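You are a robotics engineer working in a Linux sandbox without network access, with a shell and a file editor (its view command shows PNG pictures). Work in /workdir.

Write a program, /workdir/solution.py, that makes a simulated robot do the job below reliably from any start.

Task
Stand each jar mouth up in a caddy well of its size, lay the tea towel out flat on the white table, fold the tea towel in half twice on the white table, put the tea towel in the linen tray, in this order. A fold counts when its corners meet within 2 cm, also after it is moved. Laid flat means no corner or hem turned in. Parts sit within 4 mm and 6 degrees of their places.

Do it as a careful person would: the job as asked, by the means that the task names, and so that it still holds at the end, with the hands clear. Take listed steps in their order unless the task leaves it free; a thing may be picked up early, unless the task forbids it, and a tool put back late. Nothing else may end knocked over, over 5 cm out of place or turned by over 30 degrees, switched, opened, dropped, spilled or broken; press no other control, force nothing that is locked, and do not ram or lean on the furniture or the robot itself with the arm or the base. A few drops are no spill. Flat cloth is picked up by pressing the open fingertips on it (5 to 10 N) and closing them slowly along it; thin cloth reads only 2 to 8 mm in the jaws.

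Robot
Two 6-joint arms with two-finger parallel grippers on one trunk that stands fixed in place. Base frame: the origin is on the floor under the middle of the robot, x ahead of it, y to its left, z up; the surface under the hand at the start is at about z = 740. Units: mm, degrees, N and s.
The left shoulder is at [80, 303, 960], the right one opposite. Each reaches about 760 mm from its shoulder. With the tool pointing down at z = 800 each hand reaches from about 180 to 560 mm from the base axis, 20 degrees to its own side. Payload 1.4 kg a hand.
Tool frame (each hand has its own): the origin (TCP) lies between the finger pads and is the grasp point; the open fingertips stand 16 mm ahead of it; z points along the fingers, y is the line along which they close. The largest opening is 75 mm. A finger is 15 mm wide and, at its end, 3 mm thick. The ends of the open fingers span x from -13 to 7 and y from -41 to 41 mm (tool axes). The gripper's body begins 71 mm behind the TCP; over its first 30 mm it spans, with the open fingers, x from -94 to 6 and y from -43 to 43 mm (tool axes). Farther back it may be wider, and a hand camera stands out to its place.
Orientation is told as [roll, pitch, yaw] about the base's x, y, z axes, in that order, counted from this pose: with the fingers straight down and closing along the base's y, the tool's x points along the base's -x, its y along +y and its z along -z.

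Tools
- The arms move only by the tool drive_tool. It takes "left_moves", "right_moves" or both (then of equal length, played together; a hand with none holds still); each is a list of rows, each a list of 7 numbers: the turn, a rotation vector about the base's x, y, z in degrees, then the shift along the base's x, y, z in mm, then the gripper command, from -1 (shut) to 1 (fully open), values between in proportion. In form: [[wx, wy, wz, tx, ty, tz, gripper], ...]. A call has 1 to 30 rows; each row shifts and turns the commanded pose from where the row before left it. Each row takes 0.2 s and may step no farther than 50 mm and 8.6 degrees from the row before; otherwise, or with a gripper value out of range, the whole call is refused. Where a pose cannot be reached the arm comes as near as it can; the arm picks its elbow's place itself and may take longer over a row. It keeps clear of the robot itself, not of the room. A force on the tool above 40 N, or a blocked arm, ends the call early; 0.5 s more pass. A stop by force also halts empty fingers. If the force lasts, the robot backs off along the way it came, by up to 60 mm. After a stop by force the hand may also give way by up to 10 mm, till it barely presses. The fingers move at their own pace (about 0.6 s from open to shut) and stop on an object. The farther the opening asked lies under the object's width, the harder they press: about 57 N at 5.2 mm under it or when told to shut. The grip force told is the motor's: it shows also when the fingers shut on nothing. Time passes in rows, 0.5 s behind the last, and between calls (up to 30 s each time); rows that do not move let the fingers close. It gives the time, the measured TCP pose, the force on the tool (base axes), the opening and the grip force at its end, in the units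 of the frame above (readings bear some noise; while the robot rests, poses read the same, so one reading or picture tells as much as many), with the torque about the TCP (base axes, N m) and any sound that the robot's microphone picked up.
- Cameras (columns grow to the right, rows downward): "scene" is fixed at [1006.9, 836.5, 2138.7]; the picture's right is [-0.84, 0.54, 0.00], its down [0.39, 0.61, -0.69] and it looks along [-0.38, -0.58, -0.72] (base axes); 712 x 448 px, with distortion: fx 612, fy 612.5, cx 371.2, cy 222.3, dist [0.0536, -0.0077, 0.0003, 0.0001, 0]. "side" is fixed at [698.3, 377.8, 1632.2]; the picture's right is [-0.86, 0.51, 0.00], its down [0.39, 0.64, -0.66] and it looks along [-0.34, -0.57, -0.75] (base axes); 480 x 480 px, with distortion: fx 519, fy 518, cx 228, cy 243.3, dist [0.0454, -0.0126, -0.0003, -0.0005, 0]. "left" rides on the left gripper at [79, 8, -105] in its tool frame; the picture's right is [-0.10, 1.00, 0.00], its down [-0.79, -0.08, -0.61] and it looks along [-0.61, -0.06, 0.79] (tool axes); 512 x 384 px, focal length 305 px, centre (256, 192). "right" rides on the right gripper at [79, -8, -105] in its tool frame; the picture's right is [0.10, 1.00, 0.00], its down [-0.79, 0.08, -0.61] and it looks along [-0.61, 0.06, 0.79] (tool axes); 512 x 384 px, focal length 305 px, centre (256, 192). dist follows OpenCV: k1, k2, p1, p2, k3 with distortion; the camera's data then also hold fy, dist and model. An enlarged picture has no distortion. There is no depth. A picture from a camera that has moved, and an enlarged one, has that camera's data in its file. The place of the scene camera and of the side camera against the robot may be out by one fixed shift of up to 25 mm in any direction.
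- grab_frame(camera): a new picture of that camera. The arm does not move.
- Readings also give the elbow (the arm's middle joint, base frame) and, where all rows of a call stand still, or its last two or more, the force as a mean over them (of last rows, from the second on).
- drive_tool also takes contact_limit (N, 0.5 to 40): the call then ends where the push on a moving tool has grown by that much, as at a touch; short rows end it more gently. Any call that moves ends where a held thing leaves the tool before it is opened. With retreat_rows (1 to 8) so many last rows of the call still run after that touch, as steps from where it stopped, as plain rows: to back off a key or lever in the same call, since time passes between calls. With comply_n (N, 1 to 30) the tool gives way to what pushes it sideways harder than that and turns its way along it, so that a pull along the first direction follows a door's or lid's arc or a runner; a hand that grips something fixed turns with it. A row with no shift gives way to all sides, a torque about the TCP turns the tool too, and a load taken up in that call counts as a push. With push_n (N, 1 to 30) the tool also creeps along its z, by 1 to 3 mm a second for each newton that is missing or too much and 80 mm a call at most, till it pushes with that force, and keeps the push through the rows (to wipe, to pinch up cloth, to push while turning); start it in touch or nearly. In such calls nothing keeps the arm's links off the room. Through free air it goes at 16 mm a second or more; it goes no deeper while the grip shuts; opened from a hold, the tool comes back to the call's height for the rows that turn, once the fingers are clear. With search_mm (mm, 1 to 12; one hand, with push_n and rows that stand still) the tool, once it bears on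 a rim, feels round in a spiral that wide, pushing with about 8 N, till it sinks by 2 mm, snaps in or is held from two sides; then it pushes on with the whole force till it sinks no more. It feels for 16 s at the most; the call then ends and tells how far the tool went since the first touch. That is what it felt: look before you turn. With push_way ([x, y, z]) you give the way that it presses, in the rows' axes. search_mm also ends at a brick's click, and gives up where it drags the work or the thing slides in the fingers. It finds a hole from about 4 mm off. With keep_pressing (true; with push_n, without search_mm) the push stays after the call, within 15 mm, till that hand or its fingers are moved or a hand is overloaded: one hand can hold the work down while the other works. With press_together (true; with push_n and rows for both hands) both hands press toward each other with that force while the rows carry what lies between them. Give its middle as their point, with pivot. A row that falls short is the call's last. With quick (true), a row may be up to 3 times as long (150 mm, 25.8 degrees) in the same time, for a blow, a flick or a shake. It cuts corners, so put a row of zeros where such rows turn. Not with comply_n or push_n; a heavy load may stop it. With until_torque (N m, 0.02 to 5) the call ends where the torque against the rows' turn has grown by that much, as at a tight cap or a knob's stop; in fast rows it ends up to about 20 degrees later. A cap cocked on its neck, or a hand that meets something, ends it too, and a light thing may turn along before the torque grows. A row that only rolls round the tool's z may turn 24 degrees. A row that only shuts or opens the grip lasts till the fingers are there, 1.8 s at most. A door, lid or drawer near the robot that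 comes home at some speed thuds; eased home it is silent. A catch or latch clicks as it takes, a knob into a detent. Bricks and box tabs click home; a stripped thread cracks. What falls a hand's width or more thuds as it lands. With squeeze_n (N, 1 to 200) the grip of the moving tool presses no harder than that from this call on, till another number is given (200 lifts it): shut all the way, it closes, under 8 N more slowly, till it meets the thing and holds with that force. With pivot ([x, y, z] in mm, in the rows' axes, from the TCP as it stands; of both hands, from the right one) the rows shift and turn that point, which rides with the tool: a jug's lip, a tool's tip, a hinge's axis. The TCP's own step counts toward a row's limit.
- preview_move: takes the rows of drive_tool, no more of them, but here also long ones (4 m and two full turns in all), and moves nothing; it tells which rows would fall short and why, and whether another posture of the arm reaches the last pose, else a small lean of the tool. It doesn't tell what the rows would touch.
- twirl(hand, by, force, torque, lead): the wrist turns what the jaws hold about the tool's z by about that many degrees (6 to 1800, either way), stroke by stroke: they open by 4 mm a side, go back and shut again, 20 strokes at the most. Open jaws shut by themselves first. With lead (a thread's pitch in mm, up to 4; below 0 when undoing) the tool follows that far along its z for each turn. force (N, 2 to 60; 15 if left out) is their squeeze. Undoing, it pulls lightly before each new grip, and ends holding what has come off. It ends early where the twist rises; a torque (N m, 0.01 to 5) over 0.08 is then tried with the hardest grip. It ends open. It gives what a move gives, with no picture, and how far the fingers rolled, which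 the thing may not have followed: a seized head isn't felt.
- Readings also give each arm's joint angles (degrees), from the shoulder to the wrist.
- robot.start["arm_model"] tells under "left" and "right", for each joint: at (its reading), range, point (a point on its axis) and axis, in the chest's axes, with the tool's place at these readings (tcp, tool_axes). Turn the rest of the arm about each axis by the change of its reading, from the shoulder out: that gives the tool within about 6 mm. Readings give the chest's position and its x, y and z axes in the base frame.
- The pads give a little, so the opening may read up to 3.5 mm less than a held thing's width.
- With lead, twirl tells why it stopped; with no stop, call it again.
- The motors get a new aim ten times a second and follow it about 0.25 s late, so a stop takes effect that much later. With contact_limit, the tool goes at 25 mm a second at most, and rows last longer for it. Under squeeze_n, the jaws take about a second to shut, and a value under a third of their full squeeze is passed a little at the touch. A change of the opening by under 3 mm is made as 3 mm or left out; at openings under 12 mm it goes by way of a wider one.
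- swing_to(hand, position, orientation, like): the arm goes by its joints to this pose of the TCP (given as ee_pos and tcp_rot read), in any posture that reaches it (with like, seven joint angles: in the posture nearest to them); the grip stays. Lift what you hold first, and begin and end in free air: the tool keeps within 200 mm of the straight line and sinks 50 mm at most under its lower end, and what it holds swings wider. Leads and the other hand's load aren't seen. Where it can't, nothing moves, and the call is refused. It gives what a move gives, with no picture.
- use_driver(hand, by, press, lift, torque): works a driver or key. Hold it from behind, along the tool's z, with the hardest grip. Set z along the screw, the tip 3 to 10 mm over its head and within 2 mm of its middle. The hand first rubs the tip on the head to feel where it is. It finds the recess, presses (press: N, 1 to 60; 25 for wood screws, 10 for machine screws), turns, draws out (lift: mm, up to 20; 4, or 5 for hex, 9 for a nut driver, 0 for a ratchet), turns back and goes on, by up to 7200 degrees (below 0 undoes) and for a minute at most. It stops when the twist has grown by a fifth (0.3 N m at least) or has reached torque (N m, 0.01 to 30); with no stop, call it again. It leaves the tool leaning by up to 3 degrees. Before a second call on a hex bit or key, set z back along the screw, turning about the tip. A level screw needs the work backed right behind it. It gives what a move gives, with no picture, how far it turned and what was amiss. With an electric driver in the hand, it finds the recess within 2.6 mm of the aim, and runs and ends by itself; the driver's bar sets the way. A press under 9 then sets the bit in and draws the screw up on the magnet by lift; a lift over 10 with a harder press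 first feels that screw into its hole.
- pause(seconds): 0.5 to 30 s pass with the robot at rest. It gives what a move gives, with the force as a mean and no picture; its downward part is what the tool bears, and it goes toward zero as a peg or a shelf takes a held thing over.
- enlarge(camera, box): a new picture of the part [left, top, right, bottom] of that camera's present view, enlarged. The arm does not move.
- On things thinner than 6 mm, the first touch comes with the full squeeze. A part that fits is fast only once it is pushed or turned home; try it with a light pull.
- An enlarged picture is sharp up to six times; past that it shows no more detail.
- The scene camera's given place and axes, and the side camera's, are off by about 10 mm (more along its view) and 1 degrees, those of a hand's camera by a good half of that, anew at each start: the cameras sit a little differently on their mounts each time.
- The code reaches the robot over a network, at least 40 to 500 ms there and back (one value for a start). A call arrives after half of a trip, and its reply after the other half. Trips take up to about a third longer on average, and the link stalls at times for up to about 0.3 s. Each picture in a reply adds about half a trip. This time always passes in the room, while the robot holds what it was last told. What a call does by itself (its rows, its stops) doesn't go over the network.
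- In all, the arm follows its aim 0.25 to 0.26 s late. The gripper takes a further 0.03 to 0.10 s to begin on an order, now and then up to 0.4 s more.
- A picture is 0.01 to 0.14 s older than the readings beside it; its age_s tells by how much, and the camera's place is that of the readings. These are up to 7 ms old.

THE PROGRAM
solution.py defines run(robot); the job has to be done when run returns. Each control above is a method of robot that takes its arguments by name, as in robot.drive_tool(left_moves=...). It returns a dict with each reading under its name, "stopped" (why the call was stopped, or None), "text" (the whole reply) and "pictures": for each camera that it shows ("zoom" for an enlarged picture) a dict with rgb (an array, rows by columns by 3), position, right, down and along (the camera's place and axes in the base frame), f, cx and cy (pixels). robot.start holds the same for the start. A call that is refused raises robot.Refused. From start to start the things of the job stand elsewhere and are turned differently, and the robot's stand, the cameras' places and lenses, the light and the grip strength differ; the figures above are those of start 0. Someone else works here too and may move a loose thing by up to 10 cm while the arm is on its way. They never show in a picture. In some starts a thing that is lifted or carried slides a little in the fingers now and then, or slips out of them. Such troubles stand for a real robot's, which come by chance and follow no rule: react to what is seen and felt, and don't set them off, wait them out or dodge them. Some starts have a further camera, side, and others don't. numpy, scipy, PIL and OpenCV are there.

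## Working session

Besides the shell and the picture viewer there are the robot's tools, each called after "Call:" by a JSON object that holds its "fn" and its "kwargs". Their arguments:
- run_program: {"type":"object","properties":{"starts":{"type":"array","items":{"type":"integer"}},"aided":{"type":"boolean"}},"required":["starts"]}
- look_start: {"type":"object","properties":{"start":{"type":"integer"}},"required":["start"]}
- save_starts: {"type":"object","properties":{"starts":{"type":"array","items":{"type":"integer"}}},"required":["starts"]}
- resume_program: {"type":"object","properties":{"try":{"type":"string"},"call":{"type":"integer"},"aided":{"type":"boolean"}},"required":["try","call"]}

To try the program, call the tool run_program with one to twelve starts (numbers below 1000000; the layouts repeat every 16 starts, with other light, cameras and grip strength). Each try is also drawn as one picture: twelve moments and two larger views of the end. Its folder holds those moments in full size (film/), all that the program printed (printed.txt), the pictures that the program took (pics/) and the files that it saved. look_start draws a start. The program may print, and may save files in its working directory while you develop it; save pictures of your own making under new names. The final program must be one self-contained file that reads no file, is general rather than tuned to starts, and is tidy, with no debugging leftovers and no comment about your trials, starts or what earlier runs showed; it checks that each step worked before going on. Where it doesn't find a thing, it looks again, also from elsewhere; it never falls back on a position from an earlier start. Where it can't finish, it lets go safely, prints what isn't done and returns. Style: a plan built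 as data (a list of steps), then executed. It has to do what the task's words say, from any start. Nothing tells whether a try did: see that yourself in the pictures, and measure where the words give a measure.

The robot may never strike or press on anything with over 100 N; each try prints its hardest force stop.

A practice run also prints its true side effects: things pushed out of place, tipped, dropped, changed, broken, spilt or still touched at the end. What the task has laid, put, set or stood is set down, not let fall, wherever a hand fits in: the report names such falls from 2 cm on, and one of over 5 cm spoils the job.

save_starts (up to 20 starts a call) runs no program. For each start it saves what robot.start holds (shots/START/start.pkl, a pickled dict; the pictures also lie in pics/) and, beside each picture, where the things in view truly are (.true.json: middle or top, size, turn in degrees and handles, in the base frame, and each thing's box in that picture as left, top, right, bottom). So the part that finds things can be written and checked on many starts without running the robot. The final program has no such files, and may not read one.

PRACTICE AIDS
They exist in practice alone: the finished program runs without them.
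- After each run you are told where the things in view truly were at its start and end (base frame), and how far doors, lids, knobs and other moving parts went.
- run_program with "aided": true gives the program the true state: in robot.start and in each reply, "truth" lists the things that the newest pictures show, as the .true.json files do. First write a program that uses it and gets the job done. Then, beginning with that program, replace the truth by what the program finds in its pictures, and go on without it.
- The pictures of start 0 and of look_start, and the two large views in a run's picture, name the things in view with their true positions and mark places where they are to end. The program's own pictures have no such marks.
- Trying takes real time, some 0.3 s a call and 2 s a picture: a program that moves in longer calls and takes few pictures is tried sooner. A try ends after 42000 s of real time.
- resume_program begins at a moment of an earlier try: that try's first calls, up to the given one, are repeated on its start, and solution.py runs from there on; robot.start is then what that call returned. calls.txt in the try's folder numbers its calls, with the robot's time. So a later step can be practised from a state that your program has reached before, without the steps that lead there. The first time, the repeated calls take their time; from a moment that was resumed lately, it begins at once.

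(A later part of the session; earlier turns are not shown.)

```bash
cd /workdir && cat dev/x_smoke.py; ls runs/076_start34/*.pk | tr '\n' ' '; sed -n 1,60p dev/fake.py | cut -c1-200
```

```text
exec(open('/workdir/dev/x_full.py').read())
def experiment(robot):
    st=take_over(robot,'/workdir/runs/026_start1/t325.pk'); robot.known['tea towel']=pickle.load(open('/workdir/runs/026_start1/t325.pk','rb'))[1]['tea towel']; instrument(robot,st)
    w=TowelWork(st); st.room.towel=np.array([[450.,0]])+square_steps(150,50)[:,:2]
    say(FLAT.fits(w.towel),w.lies_flat(),w.ways); w.haul(spreads(st,w.towel,w.true_corners(),w.held)); w.haul([tip_spreads(st,w.towel,np.array(w.towel.tips()[:2]))])
    w.ways=np.array([[.7,.7,0]]); w.fold(halvings,halving_cost,0); say(w.ways)
    w.towel.corners=at_height([[400,-100],[400+310,-100],[710,90],[400,90]],740.)-[90,0,0]; w.ways=np.array([[.7,.7,0],[0,-1,0]]); w.fold(doublings,partial(doubling_cost,5),0); say(w.ways)
    w.towel.corners=at_height([[400,-100],[555,-100],[555,90],[400,90]],740.); w.ways=np.array([[.7,.7,0],[0,-1,0],[1,0,0]]); w.haul_in_place(towings,towing_cost,0); say(w.ways)
    w.towel.corners=at_height([[300,-100],[490,-100],[490,55],[300,55]],740.); w.ways=np.array([[.7,.7,0],[-1,0,0],[0,-1,0]]); w.haul_in_place(towings,towing_cost,0); say(w.ways)
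    c=w.oblong.loose_corners(740.); say(c)
    w.haul([nudges(st,c[0],np.array([20.,3]),4)])
runs/076_start34/log.pk runs/076_start34/step0.pk runs/076_start34/step1.pk runs/076_start34/step2.pk runs/076_start34/step3.pk runs/076_start34/step4.pk runs/076_start34/step5.pk runs/076_start34/step6.pk runs/076_start34/t166.pk runs/076_start34/t192.pk runs/076_start34/t227.pk runs/076_start34/t261.pk runs/076_start34/t281.pk runs/076_start34/t343.pk runs/076_start34/t384.pk """Smoke test: a kinematic stand-in robot that draws only the caddy."""
import sys,os,runpy,pickle,numpy as np,cv2
sys.path.insert(0,'/workdir/dev'); import sol,truth,t14
from scipy.spatial.transform import Rotation
class R:
    class Refused(Exception): pass
    def __init__(s,n):
        s.start=pickle.load(open(f'/workdir/shots/{n}/start.pkl','rb')); s.start['truth']=truth.things(n); s.r={k:v for k,v in s.start.items() if k!='pictures'}
        s.arms={h:sol.Arm(h,s.r) for h in('left','right')}; s.pose={h:a.forward(a.read) for h,a in s.arms.items()}
        if len(sys.argv)>2: s.pose={a.name:a.forward(a.aim) for a in pickle.load(open('/workdir/'+sys.argv[2],'rb'))[0].arms}
        s.room=t14.fake_station(n).room; s.r['text']=''
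        c=s.start['truth'][0]; s.cad=sol.Landmark.caddy([*c['centre'][:2],np.radians(c['yaw']+90)])
    def drive_tool(s,**k):
        for h in s.arms:
            p,R_=s.pose[h]
            for row in k.get(h+'_moves',[]):
                assert np.linalg.norm(row[:3])<=8.6 and np.linalg.norm(row[3:6])<=50,row
                p=p+row[3:6]; R_=sol.from_rotvec(np.radians(row[:3]))@R_; s.r[h+'_width']=(row[6]+1)*37.5; s.r['time']+=.2
            s.r[h+'_width']=max(s.r[h+'_width'],3.2)
            for j in s.room.jars:
                if abs(s.r[h+'_width']-(2*j.kind.radius-14))<.1: s.r[h+'_width']=2*j.kind.radius-1
            s.pose[h]=p,R_; s.r[h+'_ee_pos']=p; s.r[h+'_tcp_rot']=Rotation.from_matrix(R_@np.diag([-1,1,-1])).as_euler('xyz',degrees=True)
        return dict(s.r)
    def enlarge(s,camera,box=None):
        P=dict(s.start['pictures'][camera]); H,W=P['rgb'].shape[:2]; P.pop('dist',0)
        if camera in s.arms:
            p,R_=s.pose[camera]; a,b=sol.CAMERA_MOUNT[camera]; P['position']=p+R_@a; P['right'],P['down'],P['along']=(R_@b).T
        if box:
            z=min(W/(box[2]-box[0]),H/(box[3]-box[1])); P['f']*=z; P['cx']=W/2+(P['cx']-(box[0]+box[2])/2)*z; P['cy']=H/2+(P['cy']-(box[1]+box[3])/2)*z
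        im=np.full((H,W,3),120,np.uint8)
        def poly(X,c):
            d=(X-P['position'])@np.array([P['right'],P['down'],P['along']]).T
            if d[:,2].min()>10: cv2.fillPoly(im,[((d[:,:2]/d[:,2:]*P['f']+[P['cx']-.5,P['cy']-.5])*16).astype(np.int32)],c,cv2.LINE_AA,4)
        def line(X,c,w):
            d=(X-P['position'])@np.array([P['right'],P['down'],P['along']]).T
            if d[:,2].min()>10: cv2.polylines(im,[((d[:,:2]/d[:,2:]*P['f']+[P['cx']-.5,P['cy']-.5])*16).astype(np.int32)],True,c,max(1,int(w*P['f']/d[:,2].mean())),cv2.LINE_AA,4)
        for u in np.linspace(-465,465,7)[:-1]:
            for v in np.linspace(-290,290,5)[:-1]: poly(s.room.table.to_room(np.array([[u,v,740],[u+155,v,740],[u+155,v+145,740],[u,v+145,740]])),(210,210,210))
        line(s.room.tray.corners-[0,0,10],(60,60,60),12)
        TW=sol.Landmark([*(s.room.table.middle[:2]-[80,-60]),1.6],np.array([150.,190]),741,[]); poly(TW.corners,(80,105,140))
        for u in np.arange(-150,170,48):
            line(TW.to_room(np.array([[u*.8,-190,741],[u*.8,190,741.]])),(200,200,200),6); line(TW.to_room(np.array([[-150,u,741],[150,u,741.]])),(200,200,200),6)
        poly(s.cad.corners,(210,160,90))
        for j in s.room.jars:
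            for z,r in j.kind.rings: line(j.foot+sol.at_height(r*sol.heading(np.arange(0,6.28,.2)),z),(90,90,90),.7)
        for X in s.cad.outlines[0].points.reshape(4,-1,3): poly(s.cad.to_room(X),(90,70,40))
        P['rgb']=im; return {'pictures':{('zoom' if box else camera):P},'stopped':None}
    grab_frame=enlarge
    def swing_to(s,**k): return dict(s.r)
    pause=swing_to
os.makedirs('/tmp/fake_start'+sys.argv[1],exist_ok=True); os.chdir('/tmp/fake_start'+sys.argv[1])
G=runpy.run_path('/workdir/solution.py'); G['FRICTION_LAG'][:]=1e-6; G['FRICTION_PER_LOAD'][:]=0; G['SAG_PER_LOAD'][:]=0; G['GEAR_PLAY'][:]=0; g=G['run'].__globals__; mj=g['measure_jar']; g['measure_j
```

```bash
cd /workdir && cat > /tmp/e.py <<'EOF'
import sys
sys.path.insert(0,'/workdir/dev'); from ed import *
sub('/workdir/dev/x_smoke.py',("w.haul(spreads(st,w.towel,w.true_corners(),w.held)); ","say(single_corners(st,w.towel)); w.haul(spreads(st,w.towel,CORNER_PINCH,[c for c,f in single_corners(st,w.towel)],w.held,w.corners()[1])); say(w.held); w.haul(spreads(st,w.towel,CORNER_PINCH,[],w.held,w.corners()[1])); say(w.held); "),
("    c=w.oblong.loose_corners(740.); say(c)\n    w.haul([nudges(st,c[0],np.array([20.,3]),4)])","    c=w.oblong.loose_corners(740.); say(c)\n    w.haul([nudges(st,Ledge(c[0],20.,12),4)])\n    w.ways=w.ways[:2]; w.is_folded=lambda *a,**k:True\n    with suppress(Trouble): w.align(HALVED)\n    say(w.offset)"))
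EOF
python3 /tmp/e.py; python3 build.py x_smoke.py && timeout 550 python3 dev/fake.py 1 runs/026_start1/t325.pk; grep -v "^ " /tmp/fake_start1/out.txt | cut -c1-200 | tail -n 60 | grep -v "pinch\|carry\|see_towel\|done"; tail -n 5 /tmp/fake_start1/out.txt | cut -c1-200;  python3 build.py x_full.py
```

```text
3507 lines
[49 156s r9 c10] sight ('right', array([0., 0.]), 'true corners', [[191.0, -98.0], [216.0, 49.0]])
[50 156s r9 c10] sight ('left', array([0., 0.]), 'true corners', [[0.0, 85.0], [49.0, 105.0]])
[112 805s r9 c10] [[ 660.7  -138.47  740.  ]
[119 822s r11 c11] SAVED t119 after call 119
[119 822s r19 c19] HAUL Haul CORNER c8.4 gap57 turn-2 l [289 141]>[288 146] r [295 -28]>[ 288 -118]
[170 1260s r20 c20] [[ 288.45  146.28  740.  ]
[178 1273s r21 c21] SAVED t178 after call 178
[178 1273s r26 c26] HAUL Haul TOP_LAYER c3.3 gap148 turn70 r [311 -34]>[ 676 -135] l [629 149]>[601 291]
[243 1769s r28 c28] SAVED t243 after call 243
[243 1769s r36 c36] HAUL Haul MIDDLE c1.4 gap37 turn-0 r [434 -32]>[ 522 -105] l [433 153]>[522  93]
[253 1804s r37 c37] sight ('right', array([10., -3.]), 'true corners', [[113.0, -8.0], [133.0, 41.0]])
[254 1804s r37 c37] sight ('left', array([0., 0.]), 'true corners', [[80.0, 48.0], [133.0, 181.0]])
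[325 2528s r37 c37] [[0.7 0.7 0. ]
[332 2541s r39 c38] SAVED t332 after call 332
[332 2541s r45 c45] HAUL Doubling HOOK c19.3 gap51 turn-1 l [464  62]>[581  85] r [451 -58]>[563 -56]
[336 2555s r46 c45] sight ('left', array([0., 0.]), 'true corners', [[190.0, 99.0], [242.0, -35.0]])
[336 2555s r46 c45] HAUL Hooking HOOK c8.6 gap21 turn-59 l [377 142]>[464  62] r [322  38]>[324  54]
[339 2570s r46 c45] haul TROUBLE the right arm has no clear way
[339 2570s r46 c45] haul TROUBLE the right arm has no clear way
[341 2571s r46 c45] [[ 0.7  0.7  0. ]
[349 2588s r48 c47] SAVED t349 after call 349
[349 2588s r48 c47] better_places [(42, array([426., -87.]), -80), (8, array([425., -27.]), -80)]
[349 2588s r49 c48] HAUL Slide WIDE_TOUCH c2.7 gap999 turn-100 l [477  -5]>[424 -26]
[387 2772s r50 c49] [[ 0.57 -0.81  0.  ]
[406 2821s r52 c51] SAVED t406 after call 406
[406 2821s r53 c52] HAUL Towing SCOOP c9.1 gap999 turn0 r [ 395 -105]>[ 448 -418]
[441 2985s r54 c53] clamp ([('r', 3.2, 0)], [[498, -9, 5], [476, -156, 15], [518, -58, 59], [550, 125, 1]], [149, 194, 144, 116, 76, 291])
[450 3011s r54 c53] [[ 0.7  0.7  0. ]
[468 3060s r56 c55] SAVED t468 after call 468
[468 3060s r56 c55] [Patch(corner=array([564.99, 123.36, 748.  ]), hems=array([[ 0.01, -1.  ,  0.  ],
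[468 3060s r56 c55] HAUL Nudge NUDGE c2.8 gap999 turn0 l [553 118]>[553 118]
[474 3074s r58 c56] sight ('left', array([0., 0.]), 'true corners', [[-2.0, 15.0], [132.0, 68.0]])
[522 3284s r59 c57] SAVED t522 after call 522
[526 3299s r59 c58] ledges -0@12 42@16 at [ 538. -125.] top [-3. 43.] true 
[536 3334s r59 c58] align TROUBLE a corner of the tea towel is not in sight
[536 3334s r59 c58] 0.0
[536 3334s r59 c58] END maxrss 333
[522 3284s r59 c57] see_towel ('t522', 'area 0.51 seen 1.00 rag 61', 'sides', array([268., 286., 209., 267.]), 'true', [149, 194, 144, 116, 76, 291], array([ 5., 15., 59.,  1.]), 'err', array([ 98., 1
[526 3299s r59 c58] ledges -0@12 42@16 at [ 538. -125.] top [-3. 43.] true 
[536 3334s r59 c58] align TROUBLE a corner of the tea towel is not in sight
[536 3334s r59 c58] 0.0
[536 3334s r59 c58] END maxrss 333
3523 lines
```

Call:
{"fn": "run_program", "kwargs": {"starts": [65,66,67,68,69,70,71,72,73,75,77,79], "aided": true}}

```text
start 65: the program ran to its end; ended at 1891 s after 782 calls; force stops 0; side effects: none; picture: runs/092_start65/film.png
truly, at the start (base frame, mm): jar caddy middle [563.0, 397.0, 757.0], turned -108.0 degrees; small washed jar middle [315.0, 358.0, 773.0], turned 122.0 degrees; small washed jar middle [332.0, 94.0, 773.0], turned -70.0 degrees; large washed jar middle [498.0, 188.0, 787.0], turned 0.0 degrees; large washed jar middle [415.0, 139.0, 787.0], turned -31.0 degrees; tea towel middle [500.0, -30.0, 761.0], its own corners [[495.0, -18.0, 745.0], [471.0, -165.0, 755.0], [515.0, -67.0, 799.0], [549.0, 115.0, 741.0]], 24% lying open; white table top [542.0, -35.0, 740.0], turned 90.0 degrees; tray top [442.0, -355.0, 744.0], turned -90.0 degrees; linen tray middle [442.0, -355.0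, 752.0], turned -90.0 degrees
truly, at the end (base frame, mm): jar caddy middle [557.0, 396.0, 757.0], turned -108.0 degrees; small washed jar middle [510.0, 410.0, 783.0], turned 51.0 degrees; small washed jar middle [452.0, 428.0, 783.0], turned -5.0 degrees; large washed jar middle [579.0, 388.0, 797.0], turned 9.0 degrees; large washed jar middle [653.0, 365.0, 797.0], turned -4.0 degrees; tea towel middle [405.0, -4.0, 748.0], its own corners [[553.0, 146.0, 744.0], [506.0, -142.0, 741.0], [252.0, -140.0, 741.0], [345.0, 108.0, 750.0]], 71% lying open; white table top [542.0, -35.0, 740.0], turned 90.0 degrees; tray top [442.0, -355.0, 744.0], turned -90.0 degrees; linen tray middle [442.0, -355.0, 752.0], turned -90.0 degrees

start 66: the program ran to its end; ended at 2033 s after 831 calls; force stops 0; side effects: none; picture: runs/092_start66/film.png
truly, at the start (base frame, mm): jar caddy middle [388.0, 342.0, 757.0], turned 92.0 degrees; small washed jar middle [615.0, 170.0, 773.0], turned -111.0 degrees; small washed jar middle [284.0, 156.0, 773.0], turned 18.0 degrees; large washed jar middle [714.0, 223.0, 787.0], turned -6.0 degrees; large washed jar middle [373.0, 167.0, 787.0], turned 144.0 degrees; tea towel middle [504.0, -32.0, 761.0], its own corners [[509.0, 8.0, 741.0], [428.0, -138.0, 760.0], [465.0, -54.0, 798.0], [590.0, 75.0, 741.0]], 24% lying open; tray top [392.0, -355.0, 744.0], turned -90.0 degrees; linen tray middle [392.0, -355.0, 752.0], turned -90.0 degrees
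truly, at the end (base frame, mm): jar caddy middle [387.0, 342.0, 757.0], turned 94.0 degrees; small washed jar middle [496.0, 351.0, 783.0], turned -94.0 degrees; small washed jar middle [434.0, 346.0, 783.0], turned 155.0 degrees; large washed jar middle [365.0, 340.0, 797.0], turned 41.0 degrees; large washed jar middle [286.0, 335.0, 797.0], turned 168.0 degrees; tea towel middle [377.0, 1.0, 746.0], its own corners [[218.0, -155.0, 756.0], [289.0, 155.0, 741.0], [471.0, 150.0, 741.0], [422.0, -179.0, 741.0]], 73% lying open; white table top [492.0, -35.0, 740.0], turned 90.0 degrees; tray top [392.0, -355.0, 744.0], turned -90.0 degrees; linen tray middle [392.0, -355.0, 752.0], turned -90.0 degrees

start 67: the program ran to its end; ended at 2206 s after 750 calls; force stops 0; side effects: none; picture: runs/092_start67/film.png
truly, at the start (base frame, mm): jar caddy middle [454.0, 357.0, 757.0], turned 86.0 degrees; small washed jar middle [707.0, 265.0, 773.0], turned -151.0 degrees; small washed jar middle [464.0, 206.0, 773.0], turned -142.0 degrees; large washed jar middle [567.0, 248.0, 787.0], turned -90.0 degrees; large washed jar middle [391.0, 79.0, 787.0], turned -74.0 degrees; tea towel middle [543.0, -67.0, 764.0], its own corners [[541.0, -45.0, 741.0], [496.0, -157.0, 764.0], [516.0, -87.0, 823.0], [559.0, 83.0, 741.0]], 22% lying open; white table top [542.0, -35.0, 740.0], turned 90.0 degrees; tray top [442.0, -355.0, 744.0], turned -90.0 degrees; linen tray middle [442.0, -355.0, 752.0], turned -90.0 degrees
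truly, at the end (base frame, mm): jar caddy middle [450.0, 356.0, 757.0], turned 86.0 degrees; small washed jar middle [498.0, 354.0, 783.0], turned -127.0 degrees; small washed jar middle [559.0, 348.0, 783.0], turned -123.0 degrees; large washed jar middle [349.0, 363.0, 797.0], turned -32.0 degrees; large washed jar middle [426.0, 358.0, 797.0], turned -32.0 degrees; tea towel middle [461.0, 30.0, 742.0], its own corners [[641.0, -139.0, 741.0], [563.0, 215.0, 741.0], [280.0, 208.0, 741.0], [335.0, -181.0, 744.0]], 99% lying open; white table top [542.0, -35.0, 740.0], turned 90.0 degrees; tray top [442.0, -355.0, 744.0], turned -90.0 degrees; linen tray middle [442.0, -355.0, 752.0], turned -90.0 degrees

start 68: the program ran to its end; ended at 2146 s after 836 calls; force stops 0; side effects: none; picture: runs/092_start68/film.png
truly, at the start (base frame, mm): jar caddy middle [452.0, 301.0, 757.0], turned -90.0 degrees; small washed jar middle [565.0, 142.0, 773.0], turned -70.0 degrees; small washed jar middle [347.0, 211.0, 773.0], turned -120.0 degrees; large washed jar middle [668.0, 85.0, 787.0], turned -152.0 degrees; large washed jar middle [395.0, 97.0, 787.0], turned 73.0 degrees; tea towel middle [509.0, -115.0, 758.0], its own corners [[502.0, -94.0, 743.0], [425.0, -222.0, 767.0], [550.0, -180.0, 765.0], [556.0, 28.0, 741.0]], 27% lying open; white table top [542.0, -85.0, 740.0], turned 90.0 degrees; tray top [442.0, -405.0, 744.0], turned -90.0 degrees; linen tray middle [442.0, -405.0, 752.0], turned -90.0 degrees
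truly, at the end (base frame, mm): jar caddy middle [451.0, 303.0, 757.0], turned -90.0 degrees; small washed jar middle [402.0, 302.0, 783.0], turned -49.0 degrees; small washed jar middle [340.0, 303.0, 783.0], turned -47.0 degrees; large washed jar middle [475.0, 302.0, 797.0], turned -134.0 degrees; large washed jar middle [550.0, 302.0, 797.0], turned 104.0 degrees; tea towel middle [409.0, 1.0, 745.0], its own corners [[261.0, -135.0, 741.0], [539.0, -148.0, 741.0], [584.0, 141.0, 741.0], [325.0, 108.0, 741.0]], 71% lying open; white table top [542.0, -85.0, 740.0], turned 90.0 degrees; tray top [442.0, -405.0, 744.0], turned -90.0 degrees; linen tray middle [442.0, -405.0, 752.0], turned -90.0 degrees

start 69: the program ran to its end; ended at 2555 s after 968 calls; force stops 0; side effects: none; picture: runs/092_start69/film.png
truly, at the start (base frame, mm): jar caddy middle [436.0, 262.0, 757.0], turned -91.0 degrees; small washed jar middle [424.0, 127.0, 773.0], turned -80.0 degrees; small washed jar middle [323.0, 125.0, 773.0], turned -49.0 degrees; large washed jar middle [650.0, 43.0, 787.0], turned -61.0 degrees; large washed jar middle [344.0, 44.0, 787.0], turned -17.0 degrees; tea towel middle [447.0, -171.0, 760.0], its own corners [[466.0, -151.0, 741.0], [368.0, -294.0, 755.0], [400.0, -192.0, 792.0], [543.0, -88.0, 741.0]], 24% lying open; white table top [492.0, -135.0, 740.0], turned 90.0 degrees; tray top [392.0, -455.0, 744.0], turned -90.0 degrees; linen tray middle [392.0, -455.0, 752.0], turned -90.0 degrees
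truly, at the end (base frame, mm): jar caddy middle [427.0, 292.0, 757.0], turned -102.0 degrees; small washed jar middle [319.0, 315.0, 783.0], turned -96.0 degrees; small washed jar middle [380.0, 302.0, 783.0], turned -21.0 degrees; large washed jar middle [528.0, 273.0, 797.0], turned -19.0 degrees; large washed jar middle [449.0, 288.0, 797.0], turned 21.0 degrees; tea towel middle [453.0, 1.0, 748.0], its own corners [[399.0, 101.0, 764.0], [426.0, 93.0, 767.0], [430.0, 113.0, 741.0], [433.0, 100.0, 755.0]], 27% lying open; white table top [492.0, -135.0, 740.0], turned 90.0 degrees; tray top [392.0, -455.0, 744.0], turned -90.0 degrees; linen tray middle [392.0, -455.0, 752.0], turned -90.0 degrees

start 70: the program ran to its end; ended at 1375 s after 601 calls; force stops 0; side effects: none; picture: runs/092_start70/film.png
truly, at the start (base frame, mm): jar caddy middle [455.0, 346.0, 757.0], turned 117.0 degrees; small washed jar middle [626.0, 186.0, 773.0], turned -54.0 degrees; small washed jar middle [253.0, 321.0, 773.0], turned -150.0 degrees; large washed jar middle [604.0, 61.0, 787.0], turned -59.0 degrees; large washed jar middle [440.0, 172.0, 787.0], turned -38.0 degrees; tea towel middle [485.0, -101.0, 760.0], its own corners [[476.0, -88.0, 741.0], [487.0, -232.0, 765.0], [465.0, -139.0, 780.0], [490.0, 54.0, 741.0]], 24% lying open; white table top [492.0, -85.0, 740.0], turned 90.0 degrees; tray top [392.0, -405.0, 744.0], turned -90.0 degrees
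truly, at the end (base frame, mm): jar caddy middle [450.0, 339.0, 757.0], turned 118.0 degrees; small washed jar middle [547.0, 391.0, 783.0], turned -15.0 degrees; small washed jar middle [493.0, 361.0, 783.0], turned 102.0 degrees; large washed jar middle [430.0, 328.0, 797.0], turned -37.0 degrees; large washed jar middle [361.0, 291.0, 797.0], turned 7.0 degrees; tea towel middle [381.0, -410.0, 749.0], its own corners [[290.0, -325.0, 746.0], [279.0, -344.0, 746.0], [292.0, -339.0, 755.0], [310.0, -366.0, 748.0]], 28% lying open; white table top [492.0, -85.0, 740.0], turned 90.0 degrees; tray top [392.0, -405.0, 744.0], turned -90.0 degrees; linen tray middle [392.0, -405.0, 752.0], turned -90.0 degrees

start 71: the program ran to its end; ended at 1750 s after 666 calls; force stops 0; side effects: none; picture: runs/092_start71/film.png
truly, at the start (base frame, mm): jar caddy middle [360.0, 380.0, 757.0], turned -68.0 degrees; small washed jar middle [442.0, 229.0, 773.0], turned 63.0 degrees; small washed jar middle [265.0, 150.0, 773.0], turned -115.0 degrees; large washed jar middle [555.0, 117.0, 787.0], turned -155.0 degrees; large washed jar middle [334.0, 50.0, 787.0], turned 82.0 degrees; tea towel middle [494.0, -107.0, 763.0], its own corners [[516.0, -93.0, 741.0], [402.0, -201.0, 763.0], [466.0, -108.0, 798.0], [593.0, -44.0, 741.0]], 23% lying open; white table top [492.0, -85.0, 740.0], turned 90.0 degrees; tray top [392.0, -405.0, 744.0], turned -90.0 degrees; linen tray middle [392.0, -405.0, 752.0], turned -90.0 degrees
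truly, at the end (base frame, mm): jar caddy middle [357.0, 384.0, 757.0], turned -68.0 degrees; small washed jar middle [312.0, 365.0, 783.0], turned 121.0 degrees; small washed jar middle [256.0, 343.0, 783.0], turned -72.0 degrees; large washed jar middle [378.0, 392.0, 797.0], turned -117.0 degrees; large washed jar middle [450.0, 422.0, 797.0], turned 141.0 degrees; tea towel middle [370.0, 32.0, 749.0], its own corners [[302.0, 198.0, 743.0], [234.0, -137.0, 752.0], [449.0, -149.0, 745.0], [507.0, 164.0, 742.0]], 63% lying open; white table top [492.0, -85.0, 740.0], turned 90.0 degrees; tray top [392.0, -405.0, 744.0], turned -90.0 degrees

start 72: the program ran to its end; ended at 1752 s after 642 calls; force stops 0; side effects: none; picture: runs/092_start72/film.png
truly, at the start (base frame, mm): jar caddy middle [425.0, 351.0, 757.0], turned -107.0 degrees; small washed jar middle [497.0, 137.0, 773.0], turned -172.0 degrees; small washed jar middle [636.0, 160.0, 773.0], turned 138.0 degrees; large washed jar middle [287.0, 123.0, 787.0], turned -147.0 degrees; large washed jar middle [386.0, 136.0, 787.0], turned 37.0 degrees; tea towel middle [384.0, -96.0, 760.0], its own corners [[383.0, -91.0, 741.0], [334.0, -211.0, 765.0], [375.0, -130.0, 787.0], [427.0, 15.0, 743.0]], 25% lying open; white table top [492.0, -85.0, 740.0], turned 90.0 degrees; tray top [392.0, -405.0, 744.0], turned -90.0 degrees; linen tray middle [392.0, -405.0, 752.0], turned -90.0 degrees
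truly, at the end (base frame, mm): jar caddy middle [422.0, 354.0, 757.0], turned -106.0 degrees; small washed jar middle [375.0, 368.0, 783.0], turned -147.0 degrees; small washed jar middle [315.0, 383.0, 783.0], turned -141.0 degrees; large washed jar middle [443.0, 348.0, 797.0], turned -75.0 degrees; large washed jar middle [519.0, 326.0, 797.0], turned 67.0 degrees; tea towel middle [402.0, -54.0, 745.0], its own corners [[242.0, 120.0, 741.0], [326.0, -228.0, 753.0], [517.0, -249.0, 742.0], [549.0, 133.0, 751.0]], 85% lying open; white table top [492.0, -85.0, 740.0], turned 90.0 degrees; tray top [392.0, -405.0, 744.0], turned -90.0 degrees

start 73: the program ran to its end; ended at 579 s after 273 calls; force stops 0; side effects: none; picture: runs/092_start73/film.png
truly, at the start (base frame, mm): jar caddy middle [341.0, 380.0, 757.0], turned -100.0 degrees; small washed jar middle [348.0, 146.0, 773.0], turned -1.0 degrees; small washed jar middle [639.0, 257.0, 773.0], turned -112.0 degrees; large washed jar middle [497.0, 218.0, 787.0], turned 13.0 degrees; large washed jar middle [301.0, 229.0, 787.0], turned -15.0 degrees; tea towel middle [419.0, -26.0, 761.0], its own corners [[428.0, -3.0, 743.0], [353.0, -140.0, 756.0], [407.0, -29.0, 787.0], [479.0, 79.0, 741.0]], 23% lying open; white table top [442.0, -35.0, 740.0], turned 90.0 degrees; tray top [342.0, -355.0, 744.0], turned -90.0 degrees; linen tray middle [342.0, -355.0, 752.0], turned -90.0 degrees
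truly, at the end (base frame, mm): jar caddy middle [339.0, 380.0, 757.0], turned -99.0 degrees; small washed jar middle [231.0, 396.0, 783.0], turned 32.0 degrees; small washed jar middle [290.0, 386.0, 783.0], turned -23.0 degrees; large washed jar middle [361.0, 376.0, 797.0], turned 22.0 degrees; large washed jar middle [439.0, 364.0, 797.0], turned 53.0 degrees; tea towel middle [503.0, -36.0, 760.0], its own corners [[530.0, -80.0, 741.0], [529.0, 65.0, 768.0], [380.0, -37.0, 741.0], [522.0, -71.0, 741.0]], 21% lying open; white table top [442.0, -35.0, 740.0], turned 90.0 degrees; tray top [342.0, -355.0, 744.0], turned -90.0 degrees; linen tray middle [342.0, -355.0, 752.0], turned -90.0 degrees

start 75: the program ran to its end; ended at 2083 s after 747 calls; force stops 0; side effects: none; picture: runs/092_start75/film.png
truly, at the start (base frame, mm): jar caddy middle [423.0, 720.0, 757.0], turned -101.0 degrees; small washed jar middle [590.0, 592.0, 773.0], turned 44.0 degrees; small washed jar middle [389.0, 367.0, 773.0], turned 124.0 degrees; large washed jar middle [483.0, 574.0, 787.0], turned -19.0 degrees; large washed jar middle [337.0, 562.0, 787.0], turned -5.0 degrees; tea towel middle [476.0, 243.0, 761.0], its own corners [[476.0, 262.0, 741.0], [484.0, 99.0, 770.0], [439.0, 230.0, 796.0], [493.0, 400.0, 742.0]], 25% lying open; white table top [542.0, 265.0, 740.0], turned 90.0 degrees; tray top [442.0, -55.0, 744.0], turned -90.0 degrees; linen tray middle [442.0, -55.0, 752.0], turned -90.0 degrees
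truly, at the end (base frame, mm): jar caddy middle [419.0, 718.0, 757.0], turned -101.0 degrees; small washed jar middle [311.0, 738.0, 783.0], turned 74.0 degrees; small washed jar middle [372.0, 726.0, 783.0], turned 127.0 degrees; large washed jar middle [520.0, 699.0, 797.0], turned -19.0 degrees; large washed jar middle [441.0, 713.0, 797.0], turned -33.0 degrees; tea towel middle [443.0, 383.0, 750.0], its own corners [[318.0, 307.0, 741.0], [651.0, 435.0, 741.0], [519.0, 207.0, 748.0], [306.0, 366.0, 763.0]], 50% lying open; white table top [542.0, 265.0, 740.0], turned 90.0 degrees; tray top [442.0, -59.0, 744.0], turned -90.0 degrees

start 77: the program ran to its end; ended at 957 s after 445 calls; force stops 0; side effects: none; picture: runs/092_start77/film.png
truly, at the start (base frame, mm): jar caddy middle [608.0, -57.0, 757.0], turned -145.0 degrees; small washed jar middle [547.0, -183.0, 773.0], turned 82.0 degrees; small washed jar middle [411.0, -172.0, 773.0], turned -52.0 degrees; large washed jar middle [427.0, -33.0, 787.0], turned 143.0 degrees; large washed jar middle [275.0, -242.0, 787.0], turned -14.0 degrees; tea towel middle [332.0, -340.0, 761.0], its own corners [[343.0, -320.0, 741.0], [201.0, -398.0, 766.0], [316.0, -359.0, 786.0], [453.0, -282.0, 741.0]], 24% lying open; white table top [359.0, -408.0, 740.0], turned 45.0 degrees; tray top [62.0, -564.0, 744.0], turned -135.0 degrees; linen tray middle [62.0, -564.0, 752.0], turned -135.0 degrees
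truly, at the end (base frame, mm): jar caddy middle [654.0, -10.0, 757.0], turned -136.0 degrees; small washed jar middle [578.0, 69.0, 783.0], turned 108.0 degrees; small washed jar middle [619.0, 25.0, 783.0], turned -44.0 degrees; large washed jar middle [725.0, -82.0, 797.0], turned 122.0 degrees; large washed jar middle [669.0, -26.0, 797.0], turned 103.0 degrees; tea towel middle [602.0, -52.0, 765.0], its own corners [[507.0, 16.0, 741.0], [679.0, -153.0, 741.0], [717.0, -193.0, 741.0], [537.0, 20.0, 743.0]], 26% lying open; white table top [359.0, -408.0, 740.0], turned 45.0 degrees; tray top [62.0, -564.0, 744.0], turned -135.0 degrees; linen tray middle [62.0, -564.0, 752.0], turned -135.0 degrees

start 79: the program ran to its end; ended at 2253 s after 877 calls; force stops 0; side effects: none; picture: runs/092_start79/film.png
truly, at the start (base frame, mm): jar caddy middle [320.0, 333.0, 757.0], turned 52.0 degrees; small washed jar middle [307.0, 114.0, 773.0], turned -156.0 degrees; small washed jar middle [216.0, 122.0, 773.0], turned 5.0 degrees; large washed jar middle [560.0, 179.0, 787.0], turned 70.0 degrees; large washed jar middle [233.0, 26.0, 787.0], turned 142.0 degrees; tea towel middle [350.0, -144.0, 759.0], its own corners [[339.0, -132.0, 744.0], [276.0, -260.0, 759.0], [318.0, -159.0, 792.0], [438.0, -34.0, 741.0]], 26% lying open; white table top [392.0, -135.0, 740.0], turned 90.0 degrees; tray top [292.0, -455.0, 744.0], turned -90.0 degrees; linen tray middle [292.0, -455.0, 752.0], turned -90.0 degrees
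truly, at the end (base frame, mm): jar caddy middle [317.0, 339.0, 757.0], turned 49.0 degrees; small washed jar middle [352.0, 307.0, 783.0], turned -81.0 degrees; small washed jar middle [399.0, 267.0, 783.0], turned -58.0 degrees; large washed jar middle [299.0, 355.0, 797.0], turned 23.0 degrees; large washed jar middle [241.0, 405.0, 797.0], turned -175.0 degrees; tea towel middle [459.0, -6.0, 743.0], its own corners [[637.0, 130.0, 741.0], [296.0, 155.0, 741.0], [250.0, -147.0, 743.0], [622.0, -154.0, 741.0]], 93% lying open; white table top [392.0, -135.0, 740.0], turned 90.0 degrees; tray top [292.0, -455.0, 744.0], turned -90.0 degrees
```

```bash
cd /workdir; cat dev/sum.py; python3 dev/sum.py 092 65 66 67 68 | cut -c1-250
```

```text
import sys,re,glob
for d in sorted(glob.glob('/workdir/runs/%s*'%sys.argv[1])):
    if len(sys.argv)>2 and d.split('start')[-1] not in sys.argv[2:]: continue
    print('==',d.split('/')[-1]); line=''
    for l in open(d+'/out.txt'):
        l=l.replace('array(','').replace('.,',',').replace('.])',']').replace("'",''); l=re.sub(r'[ ,]+',' ',l).replace('[ ','[').strip()
        m=re.match(r'\[(\d+) \d+s r(\d+) c(\d+)\] (.*)',l)
        if not m: continue
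        n,r,c,t=m.groups()
        if t.startswith('STEP'): print(line); line=''; print('  ',t[:60],'r'+r,end='')
        elif t.startswith('HAUL') and 'Hooking' not in t: line+=' > '+' '.join(t.split()[2:4])
        elif t.startswith('haul TROUBLE'): line+=' !!'+t[13:45]
        elif t.startswith('VETO'): line+=' VETO'
        elif t.startswith('see_towel'):
            a=re.search(r'\((t\d+) area (\S+) seen \S+ rag (\d+) sides (\[.*?\]) true (\[.*?\]) (\[.*?\]) err (\[.*?\]) (\S+)\)',t)
            if a:
                print(line); g=a.groups(); line=f'    {g[0]} a{g[1]} r{g[2]} o{g[7]}'+(f' err{g[6]} z{g[5]}' if float(g[7])>.88 else f' gaps{g[4]}' if min(map(int,g[4][1:-1].split()))<45 and int(g[2])<45 else '')
        elif t.startswith(('END','ENOUGH')): print(line); line=''; print('  ',t[:6],'r'+r,'c'+c)
== 092_start65

   STEP find the things on the table r0
   STEP stand the jars in the caddy r102
   STEP lay the tea towel out flat r337
    t169 a0.21 r23 o0.24 > TOP_LAYER c2.8
    t194 a0.38 r135 o0.42 > TOP_LAYER c4.0
    t217 a0.29 r102 o0.34 > TOP_LAYER c3.7
    t245 a0.26 r155 o0.34 > TOP_LAYER c4.0
    t267 a0.53 r14 o0.57 > TOP_LAYER c4.5
    t290 a0.48 r16 o0.49 > CORNER c6.4
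    t315 a0.69 r21 o0.73 > CORNER c10.7
    t337 a0.52 r33 o0.57 > CORNER c3.5
    t360 a0.72 r30 o0.75 > CORNER c6.2
    t383 a0.69 r26 o0.72 > CORNER c3.5 !!the tea towel has been moved
    t398 a0.71 r29 o0.72 > CORNER c3.5
    t420 a0.92 r31 o0.91 err[2 52 45 36] z[1 2 1 1] > CORNER c6.2 !!the fingers do not catch the tow
    t475 a0.87 r47 o0.87
   STEP FAILED the tea towel does not come to lie flat r2368
   STEP lay the tea towel out flat r2373 > CORNER c4.6
    t498 a0.78 r29 o0.78 > CORNER c4.6
    t520 a0.76 r32 o0.78 > CORNER c6.2 !!the fingers do not catch the tow
    t567 a0.79 r49 o0.8 > CORNER c4.6
    t589 a0.79 r34 o0.8 > CORNER c4.6
    t611 a0.67 r30 o0.71 > CORNER c4.6
    t633 a0.72 r42 o0.74 > CORNER c4.6
    t655 a0.69 r38 o0.74 > CORNER c6.2
    t682 a0.60 r28 o0.65 > TOP_LAYER c8.6
    t705 a0.52 r25 o0.58 > CORNER c8.4
    t728 a0.38 r46 o0.43 > TOP_LAYER c3.0
    t755 a0.45 r25 o0.48 > TOP_LAYER c6.2
    t778 a0.66 r32 o0.71
   STEP FAILED the tea towel does not come to lie flat r4222
   END ma r4230 c246
== 092_start66

   STEP find the things on the table r0
   STEP stand the jars in the caddy r111
   STEP lay the tea towel out flat r554
    t243 a0.20 r40 o0.25 > TOP_LAYER c3.6
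    t272 a0.54 r163 o0.56 > CORNER c7.2
    t304 a0.74 r26 o0.78 > CORNER c10.4
    t327 a0.64 r24 o0.66 > CORNER c3.3
    t362 a0.33 r39 o0.39 > TOP_LAYER c4.6
    t395 a0.47 r34 o0.51 > CORNER c8.0
    t418 a0.71 r23 o0.71 > CORNER c10.8
    t443 a0.65 r25 o0.65 > CORNER c11.2
    t467 a0.98 r27 o0.97 err[8 1 12 16] z[1 1 1 18] > CORNER c3.0
    t500 a0.92 r25 o0.92 err[7 69 22 12] z[1 1 5 18] > CORNER c7.3
    t522 a0.69 r43 o0.68 > CORNER c10.4
    t545 a0.58 r95 o0.58 > CORNER c9.4
    t568 a0.49 r44 o0.54
   STEP FAILED the tea towel does not come to lie flat r2730
   STEP lay the tea towel out flat r2738 > CORNER c8.6
    t595 a0.51 r34 o0.55 > CORNER c9.6
    t619 a0.56 r53 o0.58 > CORNER c10.2
    t642 a0.55 r61 o0.55 > CORNER c10.2
    t665 a0.49 r45 o0.53 > CORNER c3.7
    t688 a0.53 r55 o0.56 > CORNER c4.5
    t712 a0.54 r43 o0.54 > CORNER c4.1 !!the fingers do not catch the tow
    t759 a0.54 r27 o0.57 > TOP_LAYER c4.6
    t782 a0.57 r36 o0.54 > CORNER c6.0
    t831 a0.72 r24 o0.73
   ENOUGH r4693 c205

   END ma r4693 c205
== 092_start67

   STEP find the things on the table r0
   STEP stand the jars in the caddy r112
   STEP lay the tea towel out flat r381
    t178 a0.17 r77 o0.22 > TOP_LAYER c6.0
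    t202 a0.36 r156 o0.4 > CORNER c6.5
    t227 a0.74 r24 o0.78 > CORNER c17.1
    t251 a0.87 r27 o0.88 > CORNER c2.0
    t288 a0.87 r21 o0.89 err[18 16 11 46] z[5 9 13 1] > CORNER c3.8
    t310 a0.81 r29 o0.83 > CORNER c6.2
    t337 a0.61 r33 o0.63 > CORNER c3.6
    t359 a0.69 r43 o0.73 > CORNER c4.7
    t381 a0.68 r38 o0.71 > CORNER c4.4
    t403 a0.63 r63 o0.68 > CORNER c6.1
    t426 a0.58 r38 o0.62 > CORNER c3.5
    t448 a0.79 r32 o0.81 > CORNER c4.7
    t470 a0.66 r25 o0.68
   STEP FAILED the tea towel does not come to lie flat r2602
   STEP lay the tea towel out flat r2611 > CORNER c6.2
    t496 a0.64 r20 o0.65 > CORNER c3.5
    t518 a0.80 r30 o0.81 > CORNER c4.7
    t540 a0.74 r31 o0.76 > CORNER c6.2
    t566 a0.64 r33 o0.67 > CORNER c8.4
    t590 a0.54 r26 o0.57 > TOP_LAYER c3.7
    t612 a0.85 r26 o0.86 > CORNER c6.1
    t647 a0.43 r137 o0.49 > TOP_LAYER c7.5
    t670 a0.37 r125 o0.44 > TOP_LAYER c3.6
    t694 a0.72 r33 o0.75 > CORNER c3.9
    t717 a0.93 r31 o0.95 err[4 35 3 9] z[1 1 1 25] > CORNER c2.0
    t740 a0.98 r13 o0.99 err[9 29 2 5] z[1 1 1 4]
   ENOUGH r4680 c244

   END ma r4680 c244
== 092_start68

   STEP find the things on the table r0
   STEP stand the jars in the caddy r94
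   STEP lay the tea towel out flat r350
    t177 a0.22 r66 o0.27 > TOP_LAYER c4.1
    t202 a0.30 r33 o0.36 > TOP_LAYER c4.1
    t227 a0.48 r171 o0.51 > CORNER c6.5
    t250 a0.67 r40 o0.69 > CORNER c8.6
    t274 a0.56 r43 o0.58 > CORNER c8.2
    t298 a0.53 r52 o0.56 > CORNER c3.4
    t322 a0.58 r27 o0.61 > TOP_LAYER c18.9
    t354 a0.74 r29 o0.77 > CORNER c3.7
    t379 a0.90 r26 o0.9 err[15 58 5 45] z[1 1 1 1] > CORNER c8.1
    t403 a0.68 r22 o0.71 > CORNER c3.5
    t427 a0.98 r28 o0.97 err[7 14 4 49] z[5 29 4 2] > CORNER c7.7
    t460 a0.77 r29 o0.79 > CORNER c3.5
    t486 a0.97 r31 o0.97 err[6 11 5 44] z[4 14 5 13]
   STEP FAILED the tea towel does not come to lie flat r2458
   STEP lay the tea towel out flat r2466 > CORNER c7.6
    t513 a0.78 r21 o0.78 > CORNER c3.6
    t537 a0.98 r33 o0.97 err[1 9 4 49] z[1 1 4 5] > CORNER c4.5
    t561 a0.99 r25 o0.98 err[4 19 6 44] z[1 1 14 5] > CORNER c7.9
    t595 a0.67 r26 o0.68 > CORNER c3.5
    t619 a0.97 r19 o0.96 err[3 14 6 40] z[1 2 4 7] > CORNER c4.5
    t659 a0.99 r26 o0.98 err[2 17 9 46] z[1 1 1 6] > CORNER c7.8
    t694 a0.73 r41 o0.74 > CORNER c3.5
    t720 a1.01 r31 o0.98 err[4 22 2 48] z[1 1 4 1] > CORNER c7.8
    t746 a0.79 r29 o0.8 > CORNER c3.5
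    t771 a0.98 r30 o0.98 err[11 18 4 45] z[1 1 4 1] > CORNER c4.5
    t797 a0.99 r28 o0.99 err[5 20 5 49] z[1 1 1 1] > CORNER c8.0
    t832 a0.71 r44 o0.71
   STEP FAILED the tea towel does not come to lie flat r4507
   END ma r4516 c271
```

```bash
cd /workdir && printf 'def run(robot):\n    pass\n' > solution.py
```

```text
(no output)
```

Call:
{"fn": "resume_program", "kwargs": {"try": "092_start73", "call": 1}}

```text
start 73: the program ran to its end; ended at 2 s after 0 calls; force stops 0; side effects: none; picture: runs/093_start73/film.png
truly, at the start (base frame, mm): jar caddy middle [341.0, 380.0, 757.0], turned -100.0 degrees; small washed jar middle [348.0, 146.0, 773.0], turned -1.0 degrees; small washed jar middle [639.0, 257.0, 773.0], turned -112.0 degrees; large washed jar middle [497.0, 218.0, 787.0], turned 13.0 degrees; large washed jar middle [301.0, 229.0, 787.0], turned -15.0 degrees; tea towel middle [419.0, -26.0, 761.0], its own corners [[428.0, -3.0, 743.0], [353.0, -140.0, 756.0], [407.0, -29.0, 787.0], [479.0, 79.0, 741.0]], 23% lying open; white table top [442.0, -35.0, 740.0], turned 90.0 degrees; tray top [342.0, -355.0, 744.0], turned -90.0 degrees; linen tray middle [342.0, -355.0, 752.0], turned -90.0 degrees
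truly, at the end (base frame, mm): jar caddy middle [341.0, 380.0, 757.0], turned -100.0 degrees; small washed jar middle [348.0, 146.0, 773.0], turned -1.0 degrees; small washed jar middle [639.0, 257.0, 773.0], turned -112.0 degrees; large washed jar middle [497.0, 218.0, 787.0], turned 13.0 degrees; large washed jar middle [301.0, 229.0, 787.0], turned -15.0 degrees; tea towel middle [419.0, -26.0, 761.0], its own corners [[428.0, -3.0, 743.0], [353.0, -140.0, 756.0], [407.0, -29.0, 787.0], [479.0, 79.0, 741.0]], 23% lying open; white table top [442.0, -35.0, 740.0], turned 90.0 degrees; tray top [342.0, -355.0, 744.0], turned -90.0 degrees; linen tray middle [342.0, -355.0, 752.0], turned -90.0 degrees
```

```bash
cd /workdir && python3 build.py
```

```text
3333 lines
```

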